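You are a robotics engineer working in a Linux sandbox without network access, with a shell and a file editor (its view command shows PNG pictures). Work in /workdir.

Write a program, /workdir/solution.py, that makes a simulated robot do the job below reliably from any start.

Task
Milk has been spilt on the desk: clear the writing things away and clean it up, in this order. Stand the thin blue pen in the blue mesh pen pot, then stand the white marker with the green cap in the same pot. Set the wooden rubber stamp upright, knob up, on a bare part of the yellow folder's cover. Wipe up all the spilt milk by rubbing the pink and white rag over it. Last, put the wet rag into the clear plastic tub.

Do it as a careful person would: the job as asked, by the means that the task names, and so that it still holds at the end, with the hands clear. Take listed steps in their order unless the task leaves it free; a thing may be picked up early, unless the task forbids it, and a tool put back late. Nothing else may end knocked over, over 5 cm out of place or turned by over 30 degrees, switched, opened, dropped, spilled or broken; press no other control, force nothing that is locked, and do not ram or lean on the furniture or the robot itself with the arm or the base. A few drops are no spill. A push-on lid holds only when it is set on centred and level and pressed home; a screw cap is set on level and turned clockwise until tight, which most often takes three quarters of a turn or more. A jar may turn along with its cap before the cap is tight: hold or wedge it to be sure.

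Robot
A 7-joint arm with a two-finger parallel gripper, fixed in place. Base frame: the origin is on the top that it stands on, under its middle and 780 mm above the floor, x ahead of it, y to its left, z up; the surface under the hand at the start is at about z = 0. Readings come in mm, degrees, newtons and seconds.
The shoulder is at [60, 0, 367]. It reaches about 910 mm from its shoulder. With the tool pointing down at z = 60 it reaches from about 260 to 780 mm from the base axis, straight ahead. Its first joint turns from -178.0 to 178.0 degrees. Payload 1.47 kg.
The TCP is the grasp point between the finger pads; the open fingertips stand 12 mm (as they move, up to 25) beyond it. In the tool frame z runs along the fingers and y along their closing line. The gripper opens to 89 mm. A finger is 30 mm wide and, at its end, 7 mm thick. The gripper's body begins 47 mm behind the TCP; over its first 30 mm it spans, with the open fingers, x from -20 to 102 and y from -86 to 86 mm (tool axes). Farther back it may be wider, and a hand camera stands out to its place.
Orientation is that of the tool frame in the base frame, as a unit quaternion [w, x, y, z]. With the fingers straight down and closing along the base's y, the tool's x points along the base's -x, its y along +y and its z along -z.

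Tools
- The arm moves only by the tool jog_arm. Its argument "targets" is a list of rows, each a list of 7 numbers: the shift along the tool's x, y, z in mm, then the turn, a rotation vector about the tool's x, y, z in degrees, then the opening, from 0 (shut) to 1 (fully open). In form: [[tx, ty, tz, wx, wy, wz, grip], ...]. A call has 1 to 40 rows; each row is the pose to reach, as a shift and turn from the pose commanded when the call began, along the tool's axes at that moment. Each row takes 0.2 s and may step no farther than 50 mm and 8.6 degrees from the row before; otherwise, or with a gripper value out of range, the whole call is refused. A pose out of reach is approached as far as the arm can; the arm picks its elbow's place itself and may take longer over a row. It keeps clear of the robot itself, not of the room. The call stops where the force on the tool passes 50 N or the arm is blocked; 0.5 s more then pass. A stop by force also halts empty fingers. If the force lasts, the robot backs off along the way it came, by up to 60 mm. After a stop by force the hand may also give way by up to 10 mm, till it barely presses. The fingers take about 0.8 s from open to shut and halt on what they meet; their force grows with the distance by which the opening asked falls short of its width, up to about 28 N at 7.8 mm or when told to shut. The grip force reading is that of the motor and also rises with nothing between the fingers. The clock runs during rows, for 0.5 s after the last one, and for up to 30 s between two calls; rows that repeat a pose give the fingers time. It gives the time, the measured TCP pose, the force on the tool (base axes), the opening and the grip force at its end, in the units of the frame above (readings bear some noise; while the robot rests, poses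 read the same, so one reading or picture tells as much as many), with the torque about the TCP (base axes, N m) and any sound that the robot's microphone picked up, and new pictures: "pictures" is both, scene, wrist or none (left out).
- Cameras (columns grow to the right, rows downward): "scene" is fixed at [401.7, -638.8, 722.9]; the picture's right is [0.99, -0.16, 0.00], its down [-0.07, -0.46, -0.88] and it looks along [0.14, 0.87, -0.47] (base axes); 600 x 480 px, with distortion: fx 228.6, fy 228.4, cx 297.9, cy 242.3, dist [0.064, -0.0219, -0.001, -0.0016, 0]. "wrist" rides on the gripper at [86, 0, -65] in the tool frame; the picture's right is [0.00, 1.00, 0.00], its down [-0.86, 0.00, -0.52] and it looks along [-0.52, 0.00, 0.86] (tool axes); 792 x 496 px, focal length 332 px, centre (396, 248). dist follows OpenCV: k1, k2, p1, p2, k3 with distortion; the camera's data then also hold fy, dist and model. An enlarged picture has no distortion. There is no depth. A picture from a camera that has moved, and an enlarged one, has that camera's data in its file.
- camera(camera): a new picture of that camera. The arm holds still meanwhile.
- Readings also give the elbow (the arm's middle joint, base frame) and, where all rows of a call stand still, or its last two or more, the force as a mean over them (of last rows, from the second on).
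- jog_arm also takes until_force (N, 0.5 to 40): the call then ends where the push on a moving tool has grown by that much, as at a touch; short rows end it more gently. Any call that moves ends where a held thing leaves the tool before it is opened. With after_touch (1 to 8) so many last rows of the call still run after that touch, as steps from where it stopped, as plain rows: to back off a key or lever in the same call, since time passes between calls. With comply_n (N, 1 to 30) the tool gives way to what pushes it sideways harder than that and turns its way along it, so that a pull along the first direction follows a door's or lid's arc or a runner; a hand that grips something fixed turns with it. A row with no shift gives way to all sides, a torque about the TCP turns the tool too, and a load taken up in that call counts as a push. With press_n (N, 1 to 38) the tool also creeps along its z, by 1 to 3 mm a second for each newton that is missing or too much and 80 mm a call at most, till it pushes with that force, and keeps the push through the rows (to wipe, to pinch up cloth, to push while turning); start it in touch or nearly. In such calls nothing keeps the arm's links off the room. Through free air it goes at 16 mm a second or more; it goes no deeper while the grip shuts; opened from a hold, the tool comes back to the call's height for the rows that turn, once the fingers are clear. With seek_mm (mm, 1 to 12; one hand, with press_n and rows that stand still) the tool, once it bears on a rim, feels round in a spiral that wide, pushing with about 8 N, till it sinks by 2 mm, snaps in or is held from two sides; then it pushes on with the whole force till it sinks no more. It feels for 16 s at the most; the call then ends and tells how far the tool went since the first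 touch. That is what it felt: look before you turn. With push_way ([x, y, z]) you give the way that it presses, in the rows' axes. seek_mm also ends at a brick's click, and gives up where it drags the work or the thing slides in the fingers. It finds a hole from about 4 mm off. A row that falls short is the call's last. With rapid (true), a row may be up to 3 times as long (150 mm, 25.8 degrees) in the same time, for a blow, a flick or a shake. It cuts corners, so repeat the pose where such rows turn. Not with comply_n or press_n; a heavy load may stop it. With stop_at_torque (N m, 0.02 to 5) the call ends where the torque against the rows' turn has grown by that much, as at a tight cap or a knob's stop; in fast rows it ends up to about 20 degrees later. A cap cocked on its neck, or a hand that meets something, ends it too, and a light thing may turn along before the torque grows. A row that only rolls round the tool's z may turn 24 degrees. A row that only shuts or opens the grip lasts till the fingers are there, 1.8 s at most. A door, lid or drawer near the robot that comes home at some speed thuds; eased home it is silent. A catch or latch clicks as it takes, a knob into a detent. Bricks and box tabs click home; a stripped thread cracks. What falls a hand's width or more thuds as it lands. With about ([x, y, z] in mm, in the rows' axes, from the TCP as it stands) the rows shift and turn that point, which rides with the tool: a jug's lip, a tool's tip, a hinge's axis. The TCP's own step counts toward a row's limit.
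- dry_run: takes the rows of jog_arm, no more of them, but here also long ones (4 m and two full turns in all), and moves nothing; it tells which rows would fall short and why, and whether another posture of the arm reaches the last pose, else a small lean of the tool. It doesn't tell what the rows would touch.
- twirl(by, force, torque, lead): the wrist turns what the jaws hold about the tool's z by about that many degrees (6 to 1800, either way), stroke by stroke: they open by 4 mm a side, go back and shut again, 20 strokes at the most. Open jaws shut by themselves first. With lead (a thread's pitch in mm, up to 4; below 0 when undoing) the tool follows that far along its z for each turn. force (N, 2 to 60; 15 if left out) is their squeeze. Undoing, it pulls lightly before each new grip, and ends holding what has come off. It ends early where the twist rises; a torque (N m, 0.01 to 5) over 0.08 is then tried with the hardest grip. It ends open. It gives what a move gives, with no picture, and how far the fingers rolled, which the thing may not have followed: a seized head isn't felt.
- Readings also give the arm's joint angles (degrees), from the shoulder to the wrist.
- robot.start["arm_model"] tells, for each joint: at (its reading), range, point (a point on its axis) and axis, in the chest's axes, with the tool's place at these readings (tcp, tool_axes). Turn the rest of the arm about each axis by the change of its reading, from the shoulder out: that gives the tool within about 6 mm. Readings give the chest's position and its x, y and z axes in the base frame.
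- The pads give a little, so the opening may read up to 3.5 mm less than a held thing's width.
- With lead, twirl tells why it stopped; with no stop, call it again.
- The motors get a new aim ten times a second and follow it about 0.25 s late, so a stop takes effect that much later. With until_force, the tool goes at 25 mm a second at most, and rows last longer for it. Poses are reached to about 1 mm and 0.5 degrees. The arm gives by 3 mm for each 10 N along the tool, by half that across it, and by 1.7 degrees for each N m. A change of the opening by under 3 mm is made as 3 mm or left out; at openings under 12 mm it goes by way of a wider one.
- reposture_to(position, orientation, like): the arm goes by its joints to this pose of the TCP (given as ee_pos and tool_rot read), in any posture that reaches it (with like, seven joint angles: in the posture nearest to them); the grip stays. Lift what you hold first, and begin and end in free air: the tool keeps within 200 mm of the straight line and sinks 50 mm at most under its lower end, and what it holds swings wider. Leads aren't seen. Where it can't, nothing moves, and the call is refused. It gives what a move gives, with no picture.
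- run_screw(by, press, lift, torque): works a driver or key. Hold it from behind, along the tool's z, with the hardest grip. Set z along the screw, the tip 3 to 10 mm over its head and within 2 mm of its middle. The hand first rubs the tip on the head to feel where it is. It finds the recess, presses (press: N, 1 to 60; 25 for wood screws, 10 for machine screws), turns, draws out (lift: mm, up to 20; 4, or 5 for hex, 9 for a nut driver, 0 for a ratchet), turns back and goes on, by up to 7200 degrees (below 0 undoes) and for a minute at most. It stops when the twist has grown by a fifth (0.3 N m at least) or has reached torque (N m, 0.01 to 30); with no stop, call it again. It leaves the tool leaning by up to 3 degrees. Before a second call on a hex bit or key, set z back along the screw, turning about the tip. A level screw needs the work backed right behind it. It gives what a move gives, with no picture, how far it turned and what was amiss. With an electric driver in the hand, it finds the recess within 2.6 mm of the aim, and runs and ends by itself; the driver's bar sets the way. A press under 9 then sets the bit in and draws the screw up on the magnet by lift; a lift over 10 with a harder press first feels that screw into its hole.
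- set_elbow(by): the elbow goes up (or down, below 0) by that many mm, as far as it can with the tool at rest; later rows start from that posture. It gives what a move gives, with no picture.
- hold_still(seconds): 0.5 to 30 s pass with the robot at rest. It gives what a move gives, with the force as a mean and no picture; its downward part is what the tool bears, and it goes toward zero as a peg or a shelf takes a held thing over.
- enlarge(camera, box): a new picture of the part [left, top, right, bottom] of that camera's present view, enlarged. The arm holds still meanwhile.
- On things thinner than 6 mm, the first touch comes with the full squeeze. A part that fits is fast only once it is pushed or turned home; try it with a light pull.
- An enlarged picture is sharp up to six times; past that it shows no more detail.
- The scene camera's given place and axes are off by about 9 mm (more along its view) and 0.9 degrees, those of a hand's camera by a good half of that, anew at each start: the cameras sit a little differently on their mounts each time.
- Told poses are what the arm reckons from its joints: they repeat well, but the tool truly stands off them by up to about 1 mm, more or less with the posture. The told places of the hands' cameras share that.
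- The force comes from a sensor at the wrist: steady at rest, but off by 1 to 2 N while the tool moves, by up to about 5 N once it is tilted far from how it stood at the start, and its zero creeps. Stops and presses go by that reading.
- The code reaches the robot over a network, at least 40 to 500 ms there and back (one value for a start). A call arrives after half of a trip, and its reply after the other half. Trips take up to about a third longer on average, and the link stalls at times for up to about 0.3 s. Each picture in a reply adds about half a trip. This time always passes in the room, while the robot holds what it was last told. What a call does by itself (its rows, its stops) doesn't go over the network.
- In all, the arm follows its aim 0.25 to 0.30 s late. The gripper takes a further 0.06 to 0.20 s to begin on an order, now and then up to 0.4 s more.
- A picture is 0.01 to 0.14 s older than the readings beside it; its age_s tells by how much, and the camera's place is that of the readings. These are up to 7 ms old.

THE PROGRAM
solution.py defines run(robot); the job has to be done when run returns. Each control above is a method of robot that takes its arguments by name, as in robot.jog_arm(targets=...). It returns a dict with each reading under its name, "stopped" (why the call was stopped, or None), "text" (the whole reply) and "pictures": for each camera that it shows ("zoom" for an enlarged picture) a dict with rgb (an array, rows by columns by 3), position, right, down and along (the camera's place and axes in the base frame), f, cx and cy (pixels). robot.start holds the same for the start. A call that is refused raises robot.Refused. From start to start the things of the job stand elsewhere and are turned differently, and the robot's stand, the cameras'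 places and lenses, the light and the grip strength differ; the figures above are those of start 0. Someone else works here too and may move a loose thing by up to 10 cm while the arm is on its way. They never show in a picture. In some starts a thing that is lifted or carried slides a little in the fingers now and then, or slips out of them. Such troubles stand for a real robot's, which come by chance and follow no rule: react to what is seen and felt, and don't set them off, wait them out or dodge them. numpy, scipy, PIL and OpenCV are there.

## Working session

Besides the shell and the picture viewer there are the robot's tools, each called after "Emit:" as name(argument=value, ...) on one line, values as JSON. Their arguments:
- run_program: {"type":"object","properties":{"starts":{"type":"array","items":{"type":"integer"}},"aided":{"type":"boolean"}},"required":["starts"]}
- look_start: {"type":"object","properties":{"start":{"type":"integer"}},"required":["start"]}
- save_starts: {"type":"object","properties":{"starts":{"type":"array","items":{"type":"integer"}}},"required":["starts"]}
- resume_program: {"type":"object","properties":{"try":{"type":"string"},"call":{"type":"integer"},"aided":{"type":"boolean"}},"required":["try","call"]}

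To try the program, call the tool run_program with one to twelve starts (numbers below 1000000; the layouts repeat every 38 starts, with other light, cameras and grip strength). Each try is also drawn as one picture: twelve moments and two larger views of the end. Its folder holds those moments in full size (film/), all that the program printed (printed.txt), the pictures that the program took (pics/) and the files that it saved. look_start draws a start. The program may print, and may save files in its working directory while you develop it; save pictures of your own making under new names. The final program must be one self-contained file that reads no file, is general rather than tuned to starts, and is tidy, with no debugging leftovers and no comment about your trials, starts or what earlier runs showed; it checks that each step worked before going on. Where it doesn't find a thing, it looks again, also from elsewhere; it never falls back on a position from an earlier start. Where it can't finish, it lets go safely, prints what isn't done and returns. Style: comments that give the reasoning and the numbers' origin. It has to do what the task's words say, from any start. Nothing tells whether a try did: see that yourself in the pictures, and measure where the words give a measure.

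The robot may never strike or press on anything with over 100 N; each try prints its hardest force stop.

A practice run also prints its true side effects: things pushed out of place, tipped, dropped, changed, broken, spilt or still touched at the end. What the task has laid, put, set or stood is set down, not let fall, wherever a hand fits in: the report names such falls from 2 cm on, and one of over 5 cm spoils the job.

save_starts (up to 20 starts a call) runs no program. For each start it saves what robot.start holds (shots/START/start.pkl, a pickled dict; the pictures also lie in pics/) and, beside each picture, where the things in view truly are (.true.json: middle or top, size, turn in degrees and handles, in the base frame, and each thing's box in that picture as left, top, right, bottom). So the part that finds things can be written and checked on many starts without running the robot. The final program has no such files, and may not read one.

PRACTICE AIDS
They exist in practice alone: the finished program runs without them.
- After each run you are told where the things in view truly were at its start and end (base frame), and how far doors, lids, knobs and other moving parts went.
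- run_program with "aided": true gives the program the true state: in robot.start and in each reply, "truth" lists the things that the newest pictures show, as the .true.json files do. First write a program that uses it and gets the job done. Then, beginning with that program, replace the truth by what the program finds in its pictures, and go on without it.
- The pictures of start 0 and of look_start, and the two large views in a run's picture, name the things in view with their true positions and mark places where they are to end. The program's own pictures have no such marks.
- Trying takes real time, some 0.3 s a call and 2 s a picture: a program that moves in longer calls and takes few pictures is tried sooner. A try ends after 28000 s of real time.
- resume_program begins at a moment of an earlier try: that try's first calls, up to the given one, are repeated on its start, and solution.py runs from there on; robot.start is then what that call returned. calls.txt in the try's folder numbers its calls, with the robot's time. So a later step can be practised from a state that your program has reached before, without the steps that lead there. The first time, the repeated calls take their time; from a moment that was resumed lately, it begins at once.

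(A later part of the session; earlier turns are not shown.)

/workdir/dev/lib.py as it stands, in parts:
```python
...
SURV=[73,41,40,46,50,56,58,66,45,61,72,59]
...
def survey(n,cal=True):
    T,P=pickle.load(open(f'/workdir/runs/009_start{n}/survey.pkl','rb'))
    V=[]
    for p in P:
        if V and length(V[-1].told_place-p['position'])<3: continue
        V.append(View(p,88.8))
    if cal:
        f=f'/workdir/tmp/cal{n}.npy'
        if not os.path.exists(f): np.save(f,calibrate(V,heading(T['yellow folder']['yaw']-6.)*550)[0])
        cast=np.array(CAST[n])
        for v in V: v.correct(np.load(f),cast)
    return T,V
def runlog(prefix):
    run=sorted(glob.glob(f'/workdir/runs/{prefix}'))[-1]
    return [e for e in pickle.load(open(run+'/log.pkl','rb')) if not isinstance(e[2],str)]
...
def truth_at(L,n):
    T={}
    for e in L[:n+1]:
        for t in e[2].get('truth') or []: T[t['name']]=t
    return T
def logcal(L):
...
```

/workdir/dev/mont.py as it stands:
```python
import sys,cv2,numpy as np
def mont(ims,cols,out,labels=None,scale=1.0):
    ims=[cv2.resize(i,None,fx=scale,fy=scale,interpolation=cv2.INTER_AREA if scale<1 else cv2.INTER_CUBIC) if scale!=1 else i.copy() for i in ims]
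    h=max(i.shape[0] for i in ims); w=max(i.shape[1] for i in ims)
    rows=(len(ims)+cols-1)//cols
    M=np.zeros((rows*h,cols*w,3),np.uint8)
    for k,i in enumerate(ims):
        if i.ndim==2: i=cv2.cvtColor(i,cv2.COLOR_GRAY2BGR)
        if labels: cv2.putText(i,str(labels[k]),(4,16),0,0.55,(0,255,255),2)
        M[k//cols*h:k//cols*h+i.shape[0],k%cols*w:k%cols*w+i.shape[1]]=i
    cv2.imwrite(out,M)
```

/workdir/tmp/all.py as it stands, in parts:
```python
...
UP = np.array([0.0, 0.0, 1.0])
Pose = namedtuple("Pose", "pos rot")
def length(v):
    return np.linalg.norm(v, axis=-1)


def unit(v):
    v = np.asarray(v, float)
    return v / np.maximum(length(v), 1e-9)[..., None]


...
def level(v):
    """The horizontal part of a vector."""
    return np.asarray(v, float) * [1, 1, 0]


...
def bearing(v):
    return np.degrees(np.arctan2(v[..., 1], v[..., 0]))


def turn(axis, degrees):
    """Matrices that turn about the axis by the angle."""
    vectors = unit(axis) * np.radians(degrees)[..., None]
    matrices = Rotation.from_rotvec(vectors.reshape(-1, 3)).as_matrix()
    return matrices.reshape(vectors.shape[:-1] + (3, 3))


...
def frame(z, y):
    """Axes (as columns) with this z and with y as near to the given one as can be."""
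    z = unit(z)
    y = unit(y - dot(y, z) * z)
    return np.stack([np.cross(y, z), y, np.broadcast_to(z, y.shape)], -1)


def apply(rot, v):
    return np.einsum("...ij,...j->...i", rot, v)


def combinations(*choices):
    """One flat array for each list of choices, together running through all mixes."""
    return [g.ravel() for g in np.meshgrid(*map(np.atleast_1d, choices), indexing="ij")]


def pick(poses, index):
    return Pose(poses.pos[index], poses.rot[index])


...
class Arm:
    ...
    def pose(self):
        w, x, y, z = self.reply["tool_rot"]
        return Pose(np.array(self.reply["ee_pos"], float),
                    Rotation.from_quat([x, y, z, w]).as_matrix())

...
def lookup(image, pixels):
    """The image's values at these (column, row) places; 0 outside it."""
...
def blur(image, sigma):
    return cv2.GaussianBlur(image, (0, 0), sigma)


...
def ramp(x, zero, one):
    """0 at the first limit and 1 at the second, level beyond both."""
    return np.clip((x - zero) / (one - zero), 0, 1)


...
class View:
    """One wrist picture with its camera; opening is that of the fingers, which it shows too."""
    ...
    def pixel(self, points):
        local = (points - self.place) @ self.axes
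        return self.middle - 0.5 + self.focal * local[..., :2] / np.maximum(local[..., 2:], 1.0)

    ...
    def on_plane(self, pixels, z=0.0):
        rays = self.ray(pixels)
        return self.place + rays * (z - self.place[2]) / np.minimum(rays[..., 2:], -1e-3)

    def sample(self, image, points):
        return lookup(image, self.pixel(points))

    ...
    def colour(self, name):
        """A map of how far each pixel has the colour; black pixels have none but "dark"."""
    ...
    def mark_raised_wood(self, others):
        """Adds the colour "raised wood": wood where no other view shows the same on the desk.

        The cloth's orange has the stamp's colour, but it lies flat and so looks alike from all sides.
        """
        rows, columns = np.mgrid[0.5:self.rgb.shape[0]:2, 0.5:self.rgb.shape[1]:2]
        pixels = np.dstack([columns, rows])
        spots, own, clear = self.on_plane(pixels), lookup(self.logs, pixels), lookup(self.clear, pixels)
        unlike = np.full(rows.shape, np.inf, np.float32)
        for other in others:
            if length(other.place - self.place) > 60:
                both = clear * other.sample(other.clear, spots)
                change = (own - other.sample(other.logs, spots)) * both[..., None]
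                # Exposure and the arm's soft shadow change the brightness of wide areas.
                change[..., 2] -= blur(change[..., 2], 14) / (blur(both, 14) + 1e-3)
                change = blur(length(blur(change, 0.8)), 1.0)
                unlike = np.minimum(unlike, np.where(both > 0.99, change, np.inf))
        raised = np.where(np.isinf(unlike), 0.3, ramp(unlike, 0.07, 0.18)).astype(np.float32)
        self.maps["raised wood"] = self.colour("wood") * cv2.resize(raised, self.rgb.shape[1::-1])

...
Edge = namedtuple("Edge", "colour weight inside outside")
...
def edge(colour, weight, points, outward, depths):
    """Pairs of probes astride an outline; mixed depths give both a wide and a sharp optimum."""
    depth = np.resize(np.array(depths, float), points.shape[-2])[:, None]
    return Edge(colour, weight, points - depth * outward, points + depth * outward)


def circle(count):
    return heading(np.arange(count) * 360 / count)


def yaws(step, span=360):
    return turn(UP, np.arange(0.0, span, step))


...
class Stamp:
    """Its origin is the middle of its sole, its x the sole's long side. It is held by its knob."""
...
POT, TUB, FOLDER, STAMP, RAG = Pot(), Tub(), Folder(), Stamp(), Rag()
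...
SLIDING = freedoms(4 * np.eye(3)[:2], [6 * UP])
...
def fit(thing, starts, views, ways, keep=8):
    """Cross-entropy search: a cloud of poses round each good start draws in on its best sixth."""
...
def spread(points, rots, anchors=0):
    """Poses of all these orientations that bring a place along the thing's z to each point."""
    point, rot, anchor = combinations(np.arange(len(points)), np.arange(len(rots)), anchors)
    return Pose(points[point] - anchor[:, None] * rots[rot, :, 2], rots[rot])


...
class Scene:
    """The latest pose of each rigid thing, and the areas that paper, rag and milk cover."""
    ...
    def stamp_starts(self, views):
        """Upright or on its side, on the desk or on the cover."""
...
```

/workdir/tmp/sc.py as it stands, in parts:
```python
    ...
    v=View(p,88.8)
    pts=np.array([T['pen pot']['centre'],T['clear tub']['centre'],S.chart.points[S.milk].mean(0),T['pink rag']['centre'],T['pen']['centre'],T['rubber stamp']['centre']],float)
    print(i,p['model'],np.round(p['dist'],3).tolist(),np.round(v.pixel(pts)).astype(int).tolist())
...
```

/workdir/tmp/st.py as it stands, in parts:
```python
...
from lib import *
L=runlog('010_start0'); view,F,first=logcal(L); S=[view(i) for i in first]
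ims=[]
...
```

View /workdir/tmp/a.png

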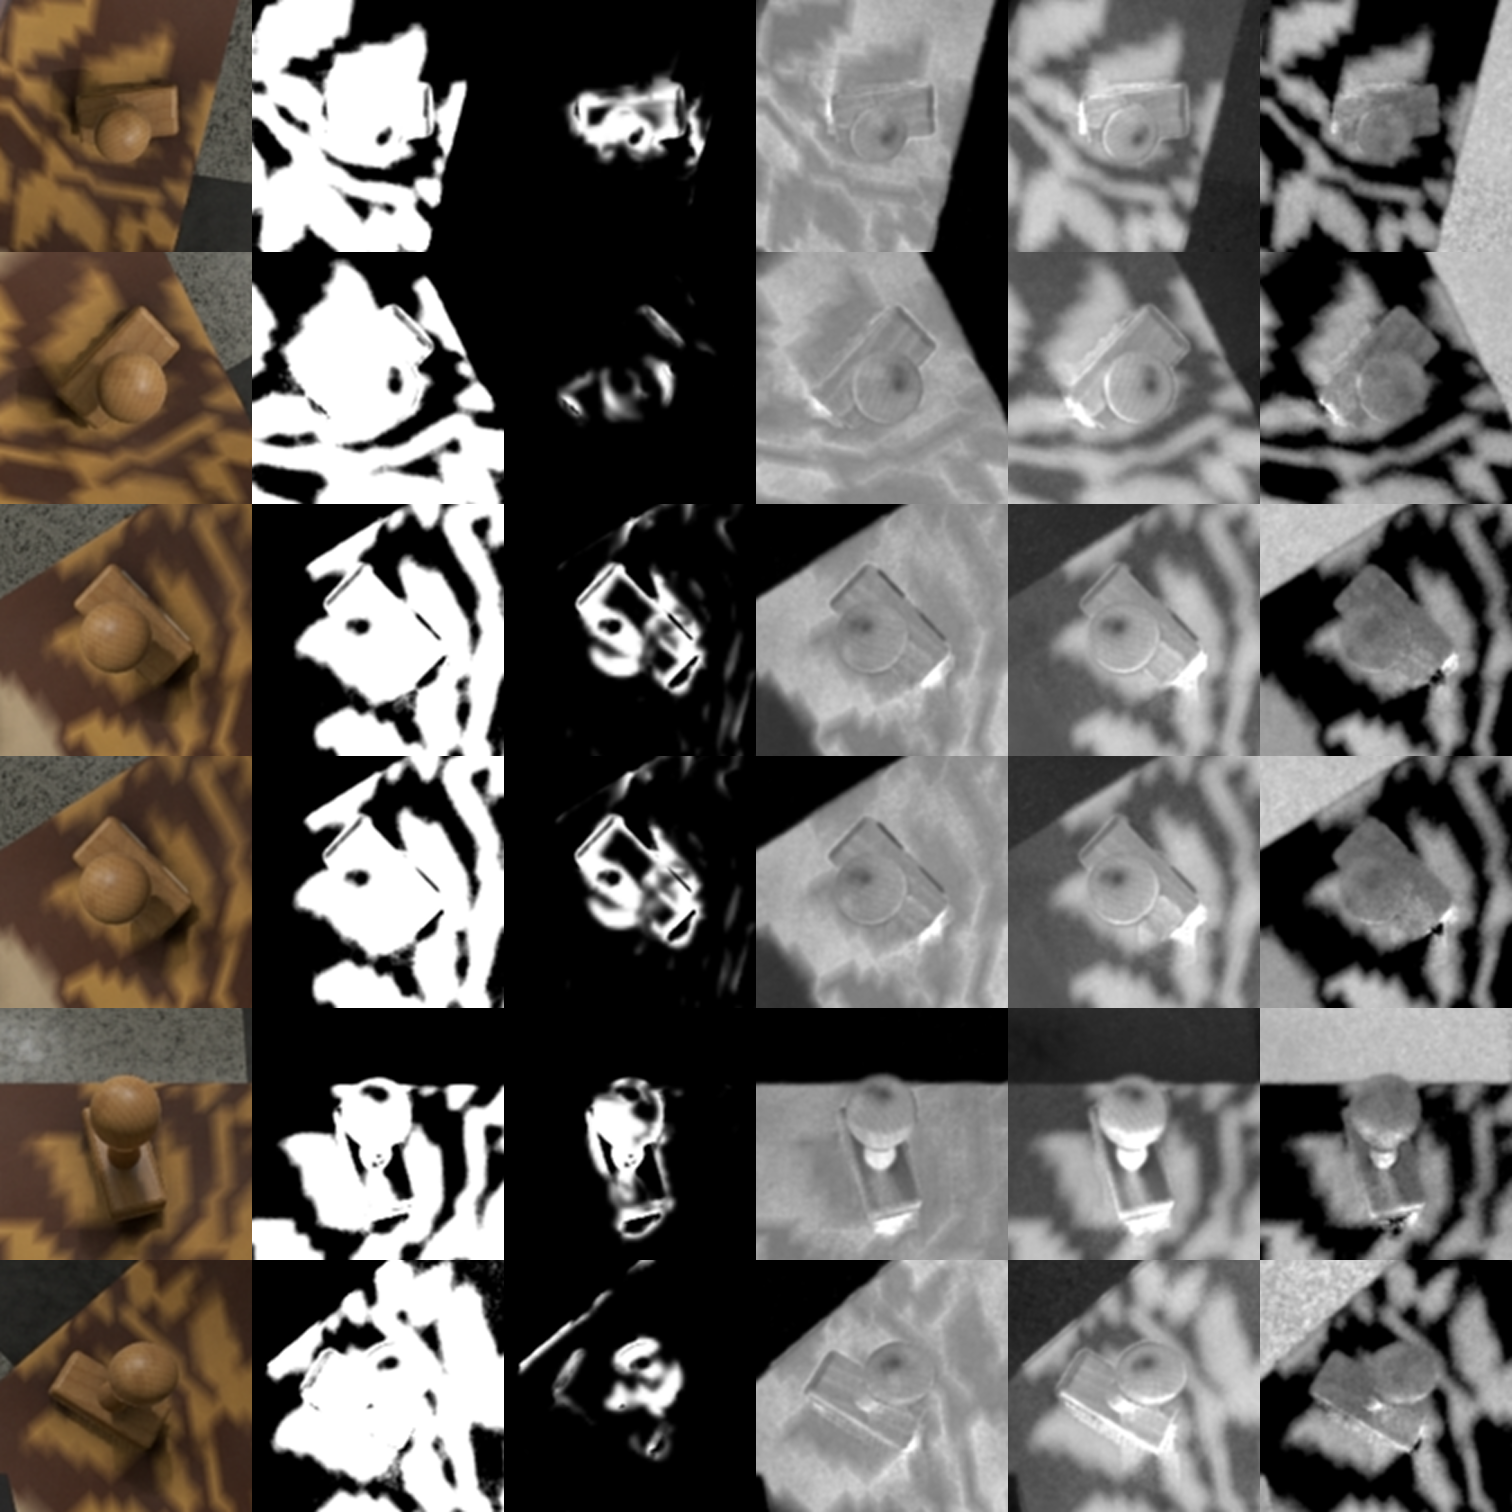

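```bash
cd /workdir && cat > tmp/st2.py <<'EOF'
import sys; sys.path.insert(0,'dev')
from lib import *
import lib
def unlike_stack(self,others):
    rows, columns = np.mgrid[0.5:self.rgb.shape[0]:2, 0.5:self.rgb.shape[1]:2]
    pixels = np.dstack([columns, rows])
    spots, own, clear = self.on_plane(pixels), lookup(self.logs, pixels), lookup(self.clear, pixels)
    out=[]
    for other in others:
        if length(other.place - self.place) > 60:
            both = clear * other.sample(other.clear, spots)
            change = (own - other.sample(other.logs, spots)) * both[..., None]
            change[..., 2] -= blur(change[..., 2], 14) / (blur(both, 14) + 1e-3)
            change = blur(length(blur(change, 0.8)), 1.0)
            out.append(np.where(both > 0.99, change, np.nan))
    return np.array(out)
import warnings; warnings.simplefilter('ignore')
def mk(mode):
    def f(self,others):
        if not hasattr(self,'us'): self.us=unlike_stack(self,others)
        r=ramp(self.us,0.07,0.18)
        r={'min':lambda:np.nanmin(r,0),'mean':lambda:np.nanmean(r,0),'mix':lambda:0.5*(np.nanmin(r,0)+np.nanmean(r,0))}[mode]()
        r=np.nan_to_num(r,nan=0.3).astype(np.float32)
        self.maps["raised wood"] = self.colour("wood") * cv2.resize(r, self.rgb.shape[1::-1])
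    return f
def score2(thing, poses, views):
    sums, counts, weights = {}, {}, {}
    for view in views:
        back = np.swapaxes(poses.rot, 1, 2)
        for i, (kind,w,ins,outs) in enumerate(thing.edges(apply(back, view.place - poses.pos))):
            a=view.pixel(poses.pos[:, None] + ins @ back); seen=lookup(view.clear,a)
            if outs is not None: b=view.pixel(poses.pos[:, None] + outs @ back); seen=seen*lookup(view.clear,b)
            if kind=='step': c=ramp(length(lookup(view.logs,a)-lookup(view.logs,b)),STEP[0],STEP[1])*(0.3+0.7*lookup(view.colour('wood'),a))
            elif isinstance(kind,tuple): c=lookup(view.colour(kind[0]),a)-lookup(view.colour(kind[1]),b)
            else: c=lookup(view.colour(kind),a)-(lookup(view.colour(kind),b) if outs is not None else 0)
            sums[i] = sums.get(i, 0) + (c * seen).mean(1); counts[i] = counts.get(i, 0) + seen.mean(1); weights[i] = w
    enough = min(0.4 + 0.3 * len(views), 2.6)
    return sum(weights[i] * sums[i] / np.maximum(counts[i], enough) for i in sums)
lib.score=score2
def mkedges(W):
    def edges(self, eye):
        towards = unit(eye - self.knob * UP)
        ko = circle(20) @ np.swapaxes(frame(towards, np.cross(towards, UP + 1e-3)), 1, 2); kp=self.knob * UP + self.radius * ko
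        axes, signs, shares = combinations(range(3), [1, -1], [-0.7, 0, 0.7])
        along = np.eye(3)[axes]
        bo = signs[:, None] * unit(np.cross(along, eye[:, None]))
        bp = (np.sign(bo) + shares[:, None] * along + UP) * self.half
        core = np.vstack([self.knob * UP + 10 * circle(8), np.outer([25, 35, 45, 53, 61, 70], UP),
                          np.stack(combinations([-24, -10, 10, 24], [-9, 9], 16), -1)])
        if W[0]: yield edge("raised wood", W[0], kp, ko, [2, 4, 7])
        if W[1]: yield edge("wood", W[1], bp, bo, [2, 4])
        if W[2]: yield Edge("raised wood", W[2], core, None)
        if W[3]: yield edge("step", W[3], kp, ko, [1.3])
        if W[4]: yield edge("step", W[4], bp, bo, [1.3])
        if W[5]: yield edge(("wood","raised wood"), W[5], kp, ko, [2,4,7])
        if W[6]: yield edge(("wood","raised wood"), W[6], bp, bo, [2,4])
    return edges
sets=[]
for n in SURV:
    T,V=survey(n); V=V[-6:]; sets.append((n,T,V,V))
for r,cl in (('010_start0',[(16,18),(20,22),(70,),(16,)]),('010_start39',[(16,18),(32,)])):
    L=runlog(r); view,F,first=logcal(L); S=[view(i) for i in first]; T=truth_at(L,14); sets.append((r,T,S,S))
    for c in cl: sets.append((c,T,S,[view(i) for i in c]))
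VAR={'old':('min',[.4,.3,.3,0,0,0,0]),'mean':('mean',[.4,.3,.3,0,0,0,0]),'step':('mix',[0,0,.3,.25,.15,.15,.15]),'stepmean':('mean',[0,0,.3,.25,.15,.15,.15]),'step2':('mean',[0,0,.35,.4,.25,0,0])}
STEP=(0.04,0.2)
print(' '*14,*[f'{k:20s}' for k in VAR])
for n,T,S0,V in sets:
    f=T['yellow folder']; F=Pose(np.array(f['centre'])+[1,3,2.],turn(UP,f['yaw'])@turn([1,0,0],6.)); S=Scene(F); S.survey=S0
    c=level(T['rubber stamp']['centre']); line=f'{str(n):14s}'
    for k,(mode,W) in VAR.items():
        View.mark_raised_wood=mk(mode); Stamp.edges=mkedges(W)
        st=S.stamp_starts(V); tr=fit(STAMP,spread(c[None],yaws(30,180)),V,SLIDING); fs=[]
        for p in st:
            p=pick(p,length(level(p.pos+61*p.rot[:,:,2]-c))>45)
            if len(p.pos): r=fit(STAMP,p,V,SLIDING); fs.append(r.score-0.1*(r.pose.rot[2,2]<.5) if length(level(r.pose.pos+61*r.pose.rot[:,2]-c))>25 else 0)
        line+=f' {tr.score:.2f}/{max(fs):.2f} e{length(tr.pose.pos-c):4.1f} a{abs((bearing(tr.pose.rot[:,0])-T["rubber stamp"]["yaw"]+90)%180-90):2.0f}|'
    print(line,flush=True)
EOF
time python3 tmp/st2.py
```

```text
               old                  mean                 step                 stepmean             step2               
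73             0.61/0.27 e 2.3 a 2| 0.65/0.30 e 2.0 a 2| 0.69/0.47 e 1.0 a 4| 0.70/0.47 e 1.1 a 3| 0.75/0.41 e 1.2 a 6|
41             0.64/0.33 e 2.7 a 1| 0.66/0.32 e 2.4 a 0| 0.69/0.49 e 2.0 a 1| 0.70/0.48 e 2.1 a 1| 0.74/0.45 e 1.6 a 8|
40             0.62/0.29 e 4.4 a 2| 0.64/0.35 e 4.3 a 2| 0.70/0.50 e 4.9 a 1| 0.72/0.50 e 4.9 a 1| 0.79/0.47 e 5.2 a 9|
46             0.65/0.30 e 3.5 a 2| 0.68/0.32 e 3.1 a 2| 0.69/0.49 e 1.6 a 4| 0.70/0.49 e 1.5 a 3| 0.74/0.44 e 1.3 a 5|
50             0.46/0.34 e 0.9 a27| 0.45/0.34 e 0.7 a27| 0.69/0.47 e 1.6 a 3| 0.68/0.47 e 1.6 a 3| 0.76/0.55 e 1.6 a 4|
56             0.58/0.33 e 3.0 a 3| 0.63/0.33 e 2.7 a 2| 0.62/0.45 e 1.1 a 3| 0.65/0.45 e 1.0 a 3| 0.67/0.42 e 0.8 a 7|
58             0.45/0.24 e 1.2 a14| 0.47/0.32 e 1.4 a 9| 0.64/0.45 e 1.0 a 7| 0.64/0.46 e 1.0 a 7| 0.71/0.40 e 1.0 a 7|
66             0.64/0.26 e 0.6 a 1| 0.65/0.32 e 0.5 a 1| 0.70/0.46 e 0.6 a 2| 0.70/0.46 e 0.6 a 2| 0.75/0.42 e 0.6 a 9|
45             0.63/0.33 e 3.3 a 0| 0.63/0.34 e 3.3 a 1| 0.73/0.51 e 3.3 a 0| 0.73/0.51 e 3.6 a 0| 0.81/0.59 e 1.7 a13|
61             0.65/0.31 e 0.7 a 7| 0.68/0.33 e 0.7 a 7| 0.70/0.45 e 0.6 a 7| 0.72/0.46 e 0.6 a 7| 0.75/0.53 e 0.7 a14|
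72             0.46/0.37 e 2.0 a 2| 0.47/0.37 e 4.4 a 5| 0.66/0.40 e 2.5 a 1| 0.65/0.45 e 2.5 a 1| 0.75/0.46 e 2.3 a 0|
59             0.65/0.26 e 1.6 a 4| 0.65/0.29 e 1.5 a 4| 0.70/0.49 e 1.1 a 5| 0.71/0.49 e 1.1 a 5| 0.75/0.43 e 1.1 a 8|
010_start0     0.45/0.27 e 2.0 a18| 0.50/0.31 e 1.9 a17| 0.70/0.46 e 1.4 a 6| 0.69/0.46 e 1.5 a 7| 0.79/0.39 e 1.6 a12|
(16, 18)       0.37/0.43 e 5.6 a 4| 0.45/0.41 e 5.3 a 4| 0.67/0.59 e 1.6 a 2| 0.69/0.59 e 1.6 a 1| 0.78/0.72 e 1.4 a 6|
(20, 22)       0.48/0.48 e 8.5 a79| 0.50/0.45 e 9.0 a78| 0.69/0.61 e 1.2 a49| 0.68/0.61 e 1.1 a48| 0.78/0.73 e 1.2 a 8|
(70,)          0.43/0.11 e 3.5 a55| 0.53/0.44 e 1.9 a 2| 0.70/0.58 e 5.8 a25| 0.72/0.63 e 5.8 a23| 0.82/0.59 e 6.8 a64|
(16,)          0.26/0.42 e 3.6 a60| 0.46/0.49 e 3.2 a59| 0.70/0.67 e 2.3 a25| 0.72/0.67 e 2.1 a 5| 0.83/0.63 e 2.1 a 6|
010_start39    0.50/0.24 e 1.3 a 3| 0.60/0.27 e 0.5 a 3| 0.69/0.45 e 1.1 a 1| 0.71/0.42 e 0.4 a 4| 0.74/0.38 e 0.9 a 6|
(16, 18)       0.53/0.48 e 1.5 a 1| 0.56/0.58 e 1.6 a 0| 0.69/0.61 e 1.3 a 2| 0.69/0.60 e 1.4 a 2| 0.74/0.64 e 1.4 a 4|
(32,)          0.69/0.35 e 5.1 a 4| 0.70/0.40 e 4.9 a 4| 0.79/0.48 e 3.9 a 3| 0.78/0.49 e 3.9 a 3| 0.83/0.50 e 4.0 a 3|
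real	1m32.530s
user	1m30.517s
sys	0m2.662s
```

```bash
cd /workdir && sed -e '/^VAR=/,$d' tmp/st2.py > tmp/st3.py && cat >> tmp/st3.py <<'EOF'
STEP=(0.04,0.2); View.mark_raised_wood=mk('mean'); Stamp.edges=mkedges([0,0,.35,.4,.25,0,0]); ims=[]
def draw(v,pose):
    c=v.pixel(pose.pos+39*pose.rot[:,2]); h=60; im=cv2.resize(cv2.getRectSubPix(v.rgb[...,::-1].copy(),(2*h,2*h),tuple(map(float,c))),None,fx=2,fy=2,interpolation=cv2.INTER_CUBIC)
    for e in STAMP.edges(((v.place-pose.pos)@pose.rot)[None]):
        if e.outside is not None:
            for p in v.pixel(pose.pos+(0.5*(e.inside+e.outside))[0]@pose.rot.T): cv2.circle(im,tuple(np.round((p-c+h)*2).astype(int).tolist()),1,(0,255,0),-1)
    return im
for n,T,S0,V in sets:
    if n not in (50,45,61,40,(16,18),(20,22),(16,),(70,)): continue
    f=T['yellow folder']; F=Pose(np.array(f['centre'])+[1,3,2.],turn(UP,f['yaw'])@turn([1,0,0],6.)); S=Scene(F); S.survey=S0
    c=level(T['rubber stamp']['centre']); st=S.stamp_starts(V); tr=fit(STAMP,spread(c[None],yaws(30,180)),V,SLIDING); fs=[]
    for p in st:
        p=pick(p,length(level(p.pos+61*p.rot[:,:,2]-c))>45)
        if len(p.pos): r=fit(STAMP,p,V,SLIDING); fs.append((r.score-0.1*(r.pose.rot[2,2]<.5) if length(level(r.pose.pos+61*r.pose.rot[:,2]-c))>25 else 0,r.pose))
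    s,p=max(fs,key=lambda x:x[0]); print(n,s,p.pos,p.rot[:,2],tr.pose.pos-c)
    for q in (tr.pose,p):
        vs=sorted(V,key=lambda v:length(v.pixel(q.pos)-v.middle)); ims+=[draw(vs[0],q)]
mont(ims,6,'tmp/a.png')
EOF
python3 tmp/st3.py
```

```text
40 0.46906304359436035 [852.2  -77.38   0.  ] [0. 0. 1.] [-4.49 -2.53  0.  ]
50 0.5516098976135254 [1052.42  -79.68   15.5 ] [-0.45 -0.89  0.  ] [-1.59  0.31  0.  ]
45 0.5863408446311951 [ 625.92 -793.55    0.  ] [0. 0. 1.] [-1.65  0.1   0.  ]
61 0.5253790616989136 [ 951.44 -132.61    0.  ] [0. 0. 1.] [-0.3   0.64  0.  ]
(16, 18) 0.7220600485801697 [973.02 -99.54  15.5 ] [-0.81 -0.59  0.  ] [0.96 0.97 0.  ]
(20, 22) 0.7255121111869812 [ 972.73 -100.59   15.5 ] [-0.82 -0.58  0.  ] [1.12 0.48 0.  ]
(70,) 0.5874574184417725 [458.07 -16.22   0.  ] [0. 0. 1.] [-6.78 -0.87  0.  ]
(16,) 0.6274373531341553 [410.55  49.66   0.  ] [0. 0. 1.] [-2.06 -0.32  0.  ]
(16, 18) 0.6379902362823486 [297.19  76.82   0.  ] [0. 0. 1.] [ 1.09 -0.84  0.  ]
```

View /workdir/tmp/a.png

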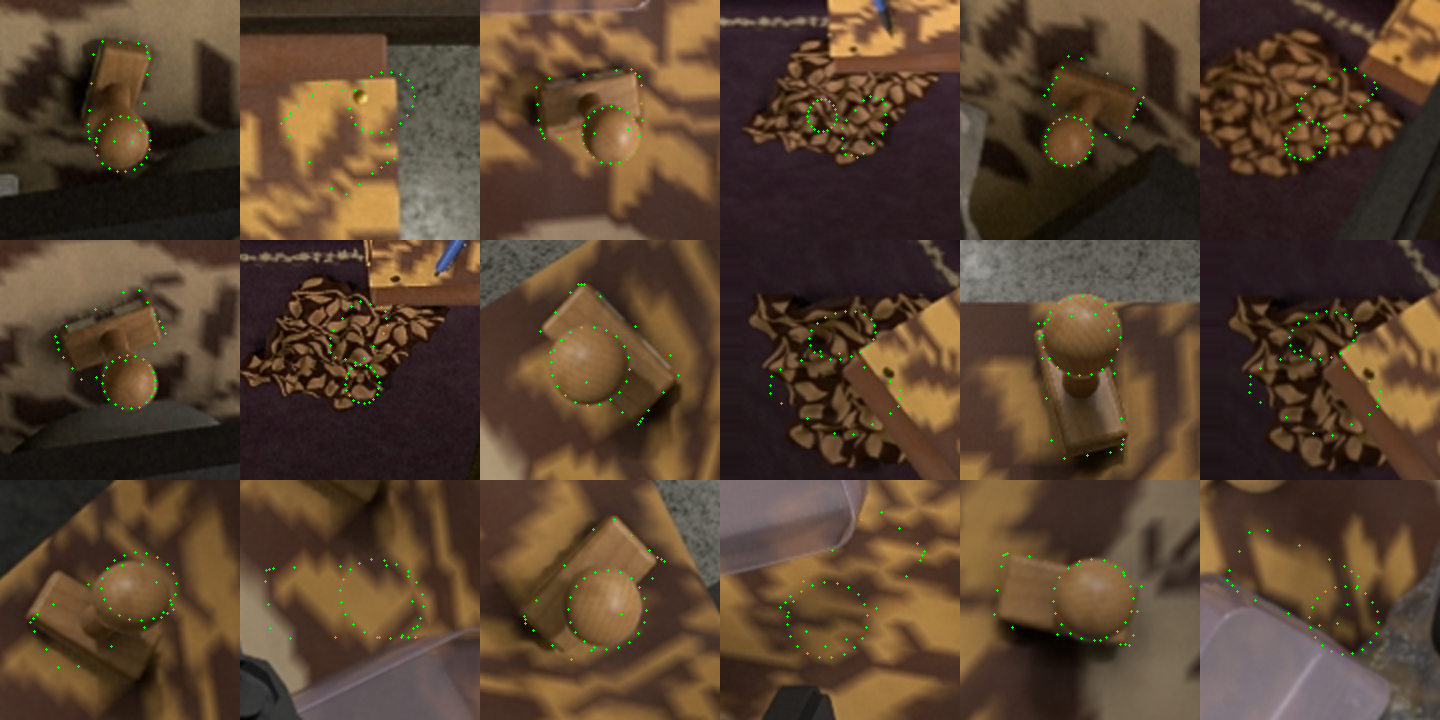

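```bash
cd /workdir && sed -e '/^VAR=/,$d' tmp/st2.py > tmp/st3.py && cat >> tmp/st3.py <<'EOF'
STEP=(0.04,0.2); View.mark_raised_wood=mk('mix')
for n,T,S0,V in sets:
    for v in V: v.mark_raised_wood(S0)
def total(W):
    Stamp.edges=mkedges(W); s=[]
    for n,T,S0,V in sets:
        t=T['rubber stamp']; c=level(t['centre']); d=np.stack(combinations([-1.5,0,1.5],[-1.5,0,1.5],0),-1)
        s.append(score2(STAMP,spread(c+d,turn(UP,np.array([t['yaw']]))),V).max())
    return np.mean(s)
for k in (59,60,61,62,63,64,65):
    row=[]
    for r in (14,14.5,15,15.5,16,16.5):
        Stamp.knob,Stamp.radius=k,r; row.append(total([0,0,0,1,0,0,0]))
    print(k,np.array(row))
Stamp.knob,Stamp.radius=61,15.5
for hz in (9,10,11,12):
  for hx in (28,29,30,31):
    row=[]
    for hy in (13,14,15,16,17):
        Stamp.half=np.array([hx,hy,hz],float); row.append(total([0,0,0,0,1,0,0]))
    print(hz,hx,np.array(row))
print(layout_size if 0 else sets[0][1]['rubber stamp'])
EOF
python3 tmp/st3.py
```

```text
59 [0.67 0.71 0.75 0.78 0.79 0.76]
60 [0.69 0.74 0.77 0.8  0.79 0.77]
61 [0.71 0.76 0.79 0.8  0.8  0.76]
62 [0.74 0.77 0.79 0.81 0.79 0.75]
63 [0.74 0.77 0.79 0.8  0.78 0.74]
64 [0.75 0.77 0.79 0.79 0.77 0.73]
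65 [0.75 0.77 0.78 0.78 0.75 0.7 ]
9 28 [0.7  0.7  0.68 0.64 0.6 ]
9 29 [0.74 0.73 0.69 0.65 0.6 ]
9 30 [0.73 0.72 0.67 0.62 0.58]
9 31 [0.7  0.67 0.63 0.58 0.55]
10 28 [0.71 0.69 0.66 0.62 0.59]
10 29 [0.73 0.71 0.67 0.62 0.58]
10 30 [0.72 0.69 0.64 0.59 0.56]
10 31 [0.68 0.65 0.6  0.56 0.52]
11 28 [0.69 0.67 0.64 0.62 0.58]
11 29 [0.7  0.68 0.64 0.61 0.57]
11 30 [0.69 0.67 0.62 0.57 0.54]
11 31 [0.66 0.63 0.58 0.54 0.5 ]
12 28 [0.67 0.66 0.63 0.6  0.57]
12 29 [0.68 0.66 0.63 0.59 0.56]
12 30 [0.67 0.64 0.61 0.56 0.53]
12 31 [0.64 0.61 0.56 0.52 0.49]
{'name': 'rubber stamp', 'centre': [157.0, -10.0, 39.0], 'size': [62.0, 32.0, 78.0], 'yaw': 82.0, 'tilt': 0, 'foot_top_z': [0.0, 78.0], 'handles': [[157.0, -10.0, 61.0]]}
```

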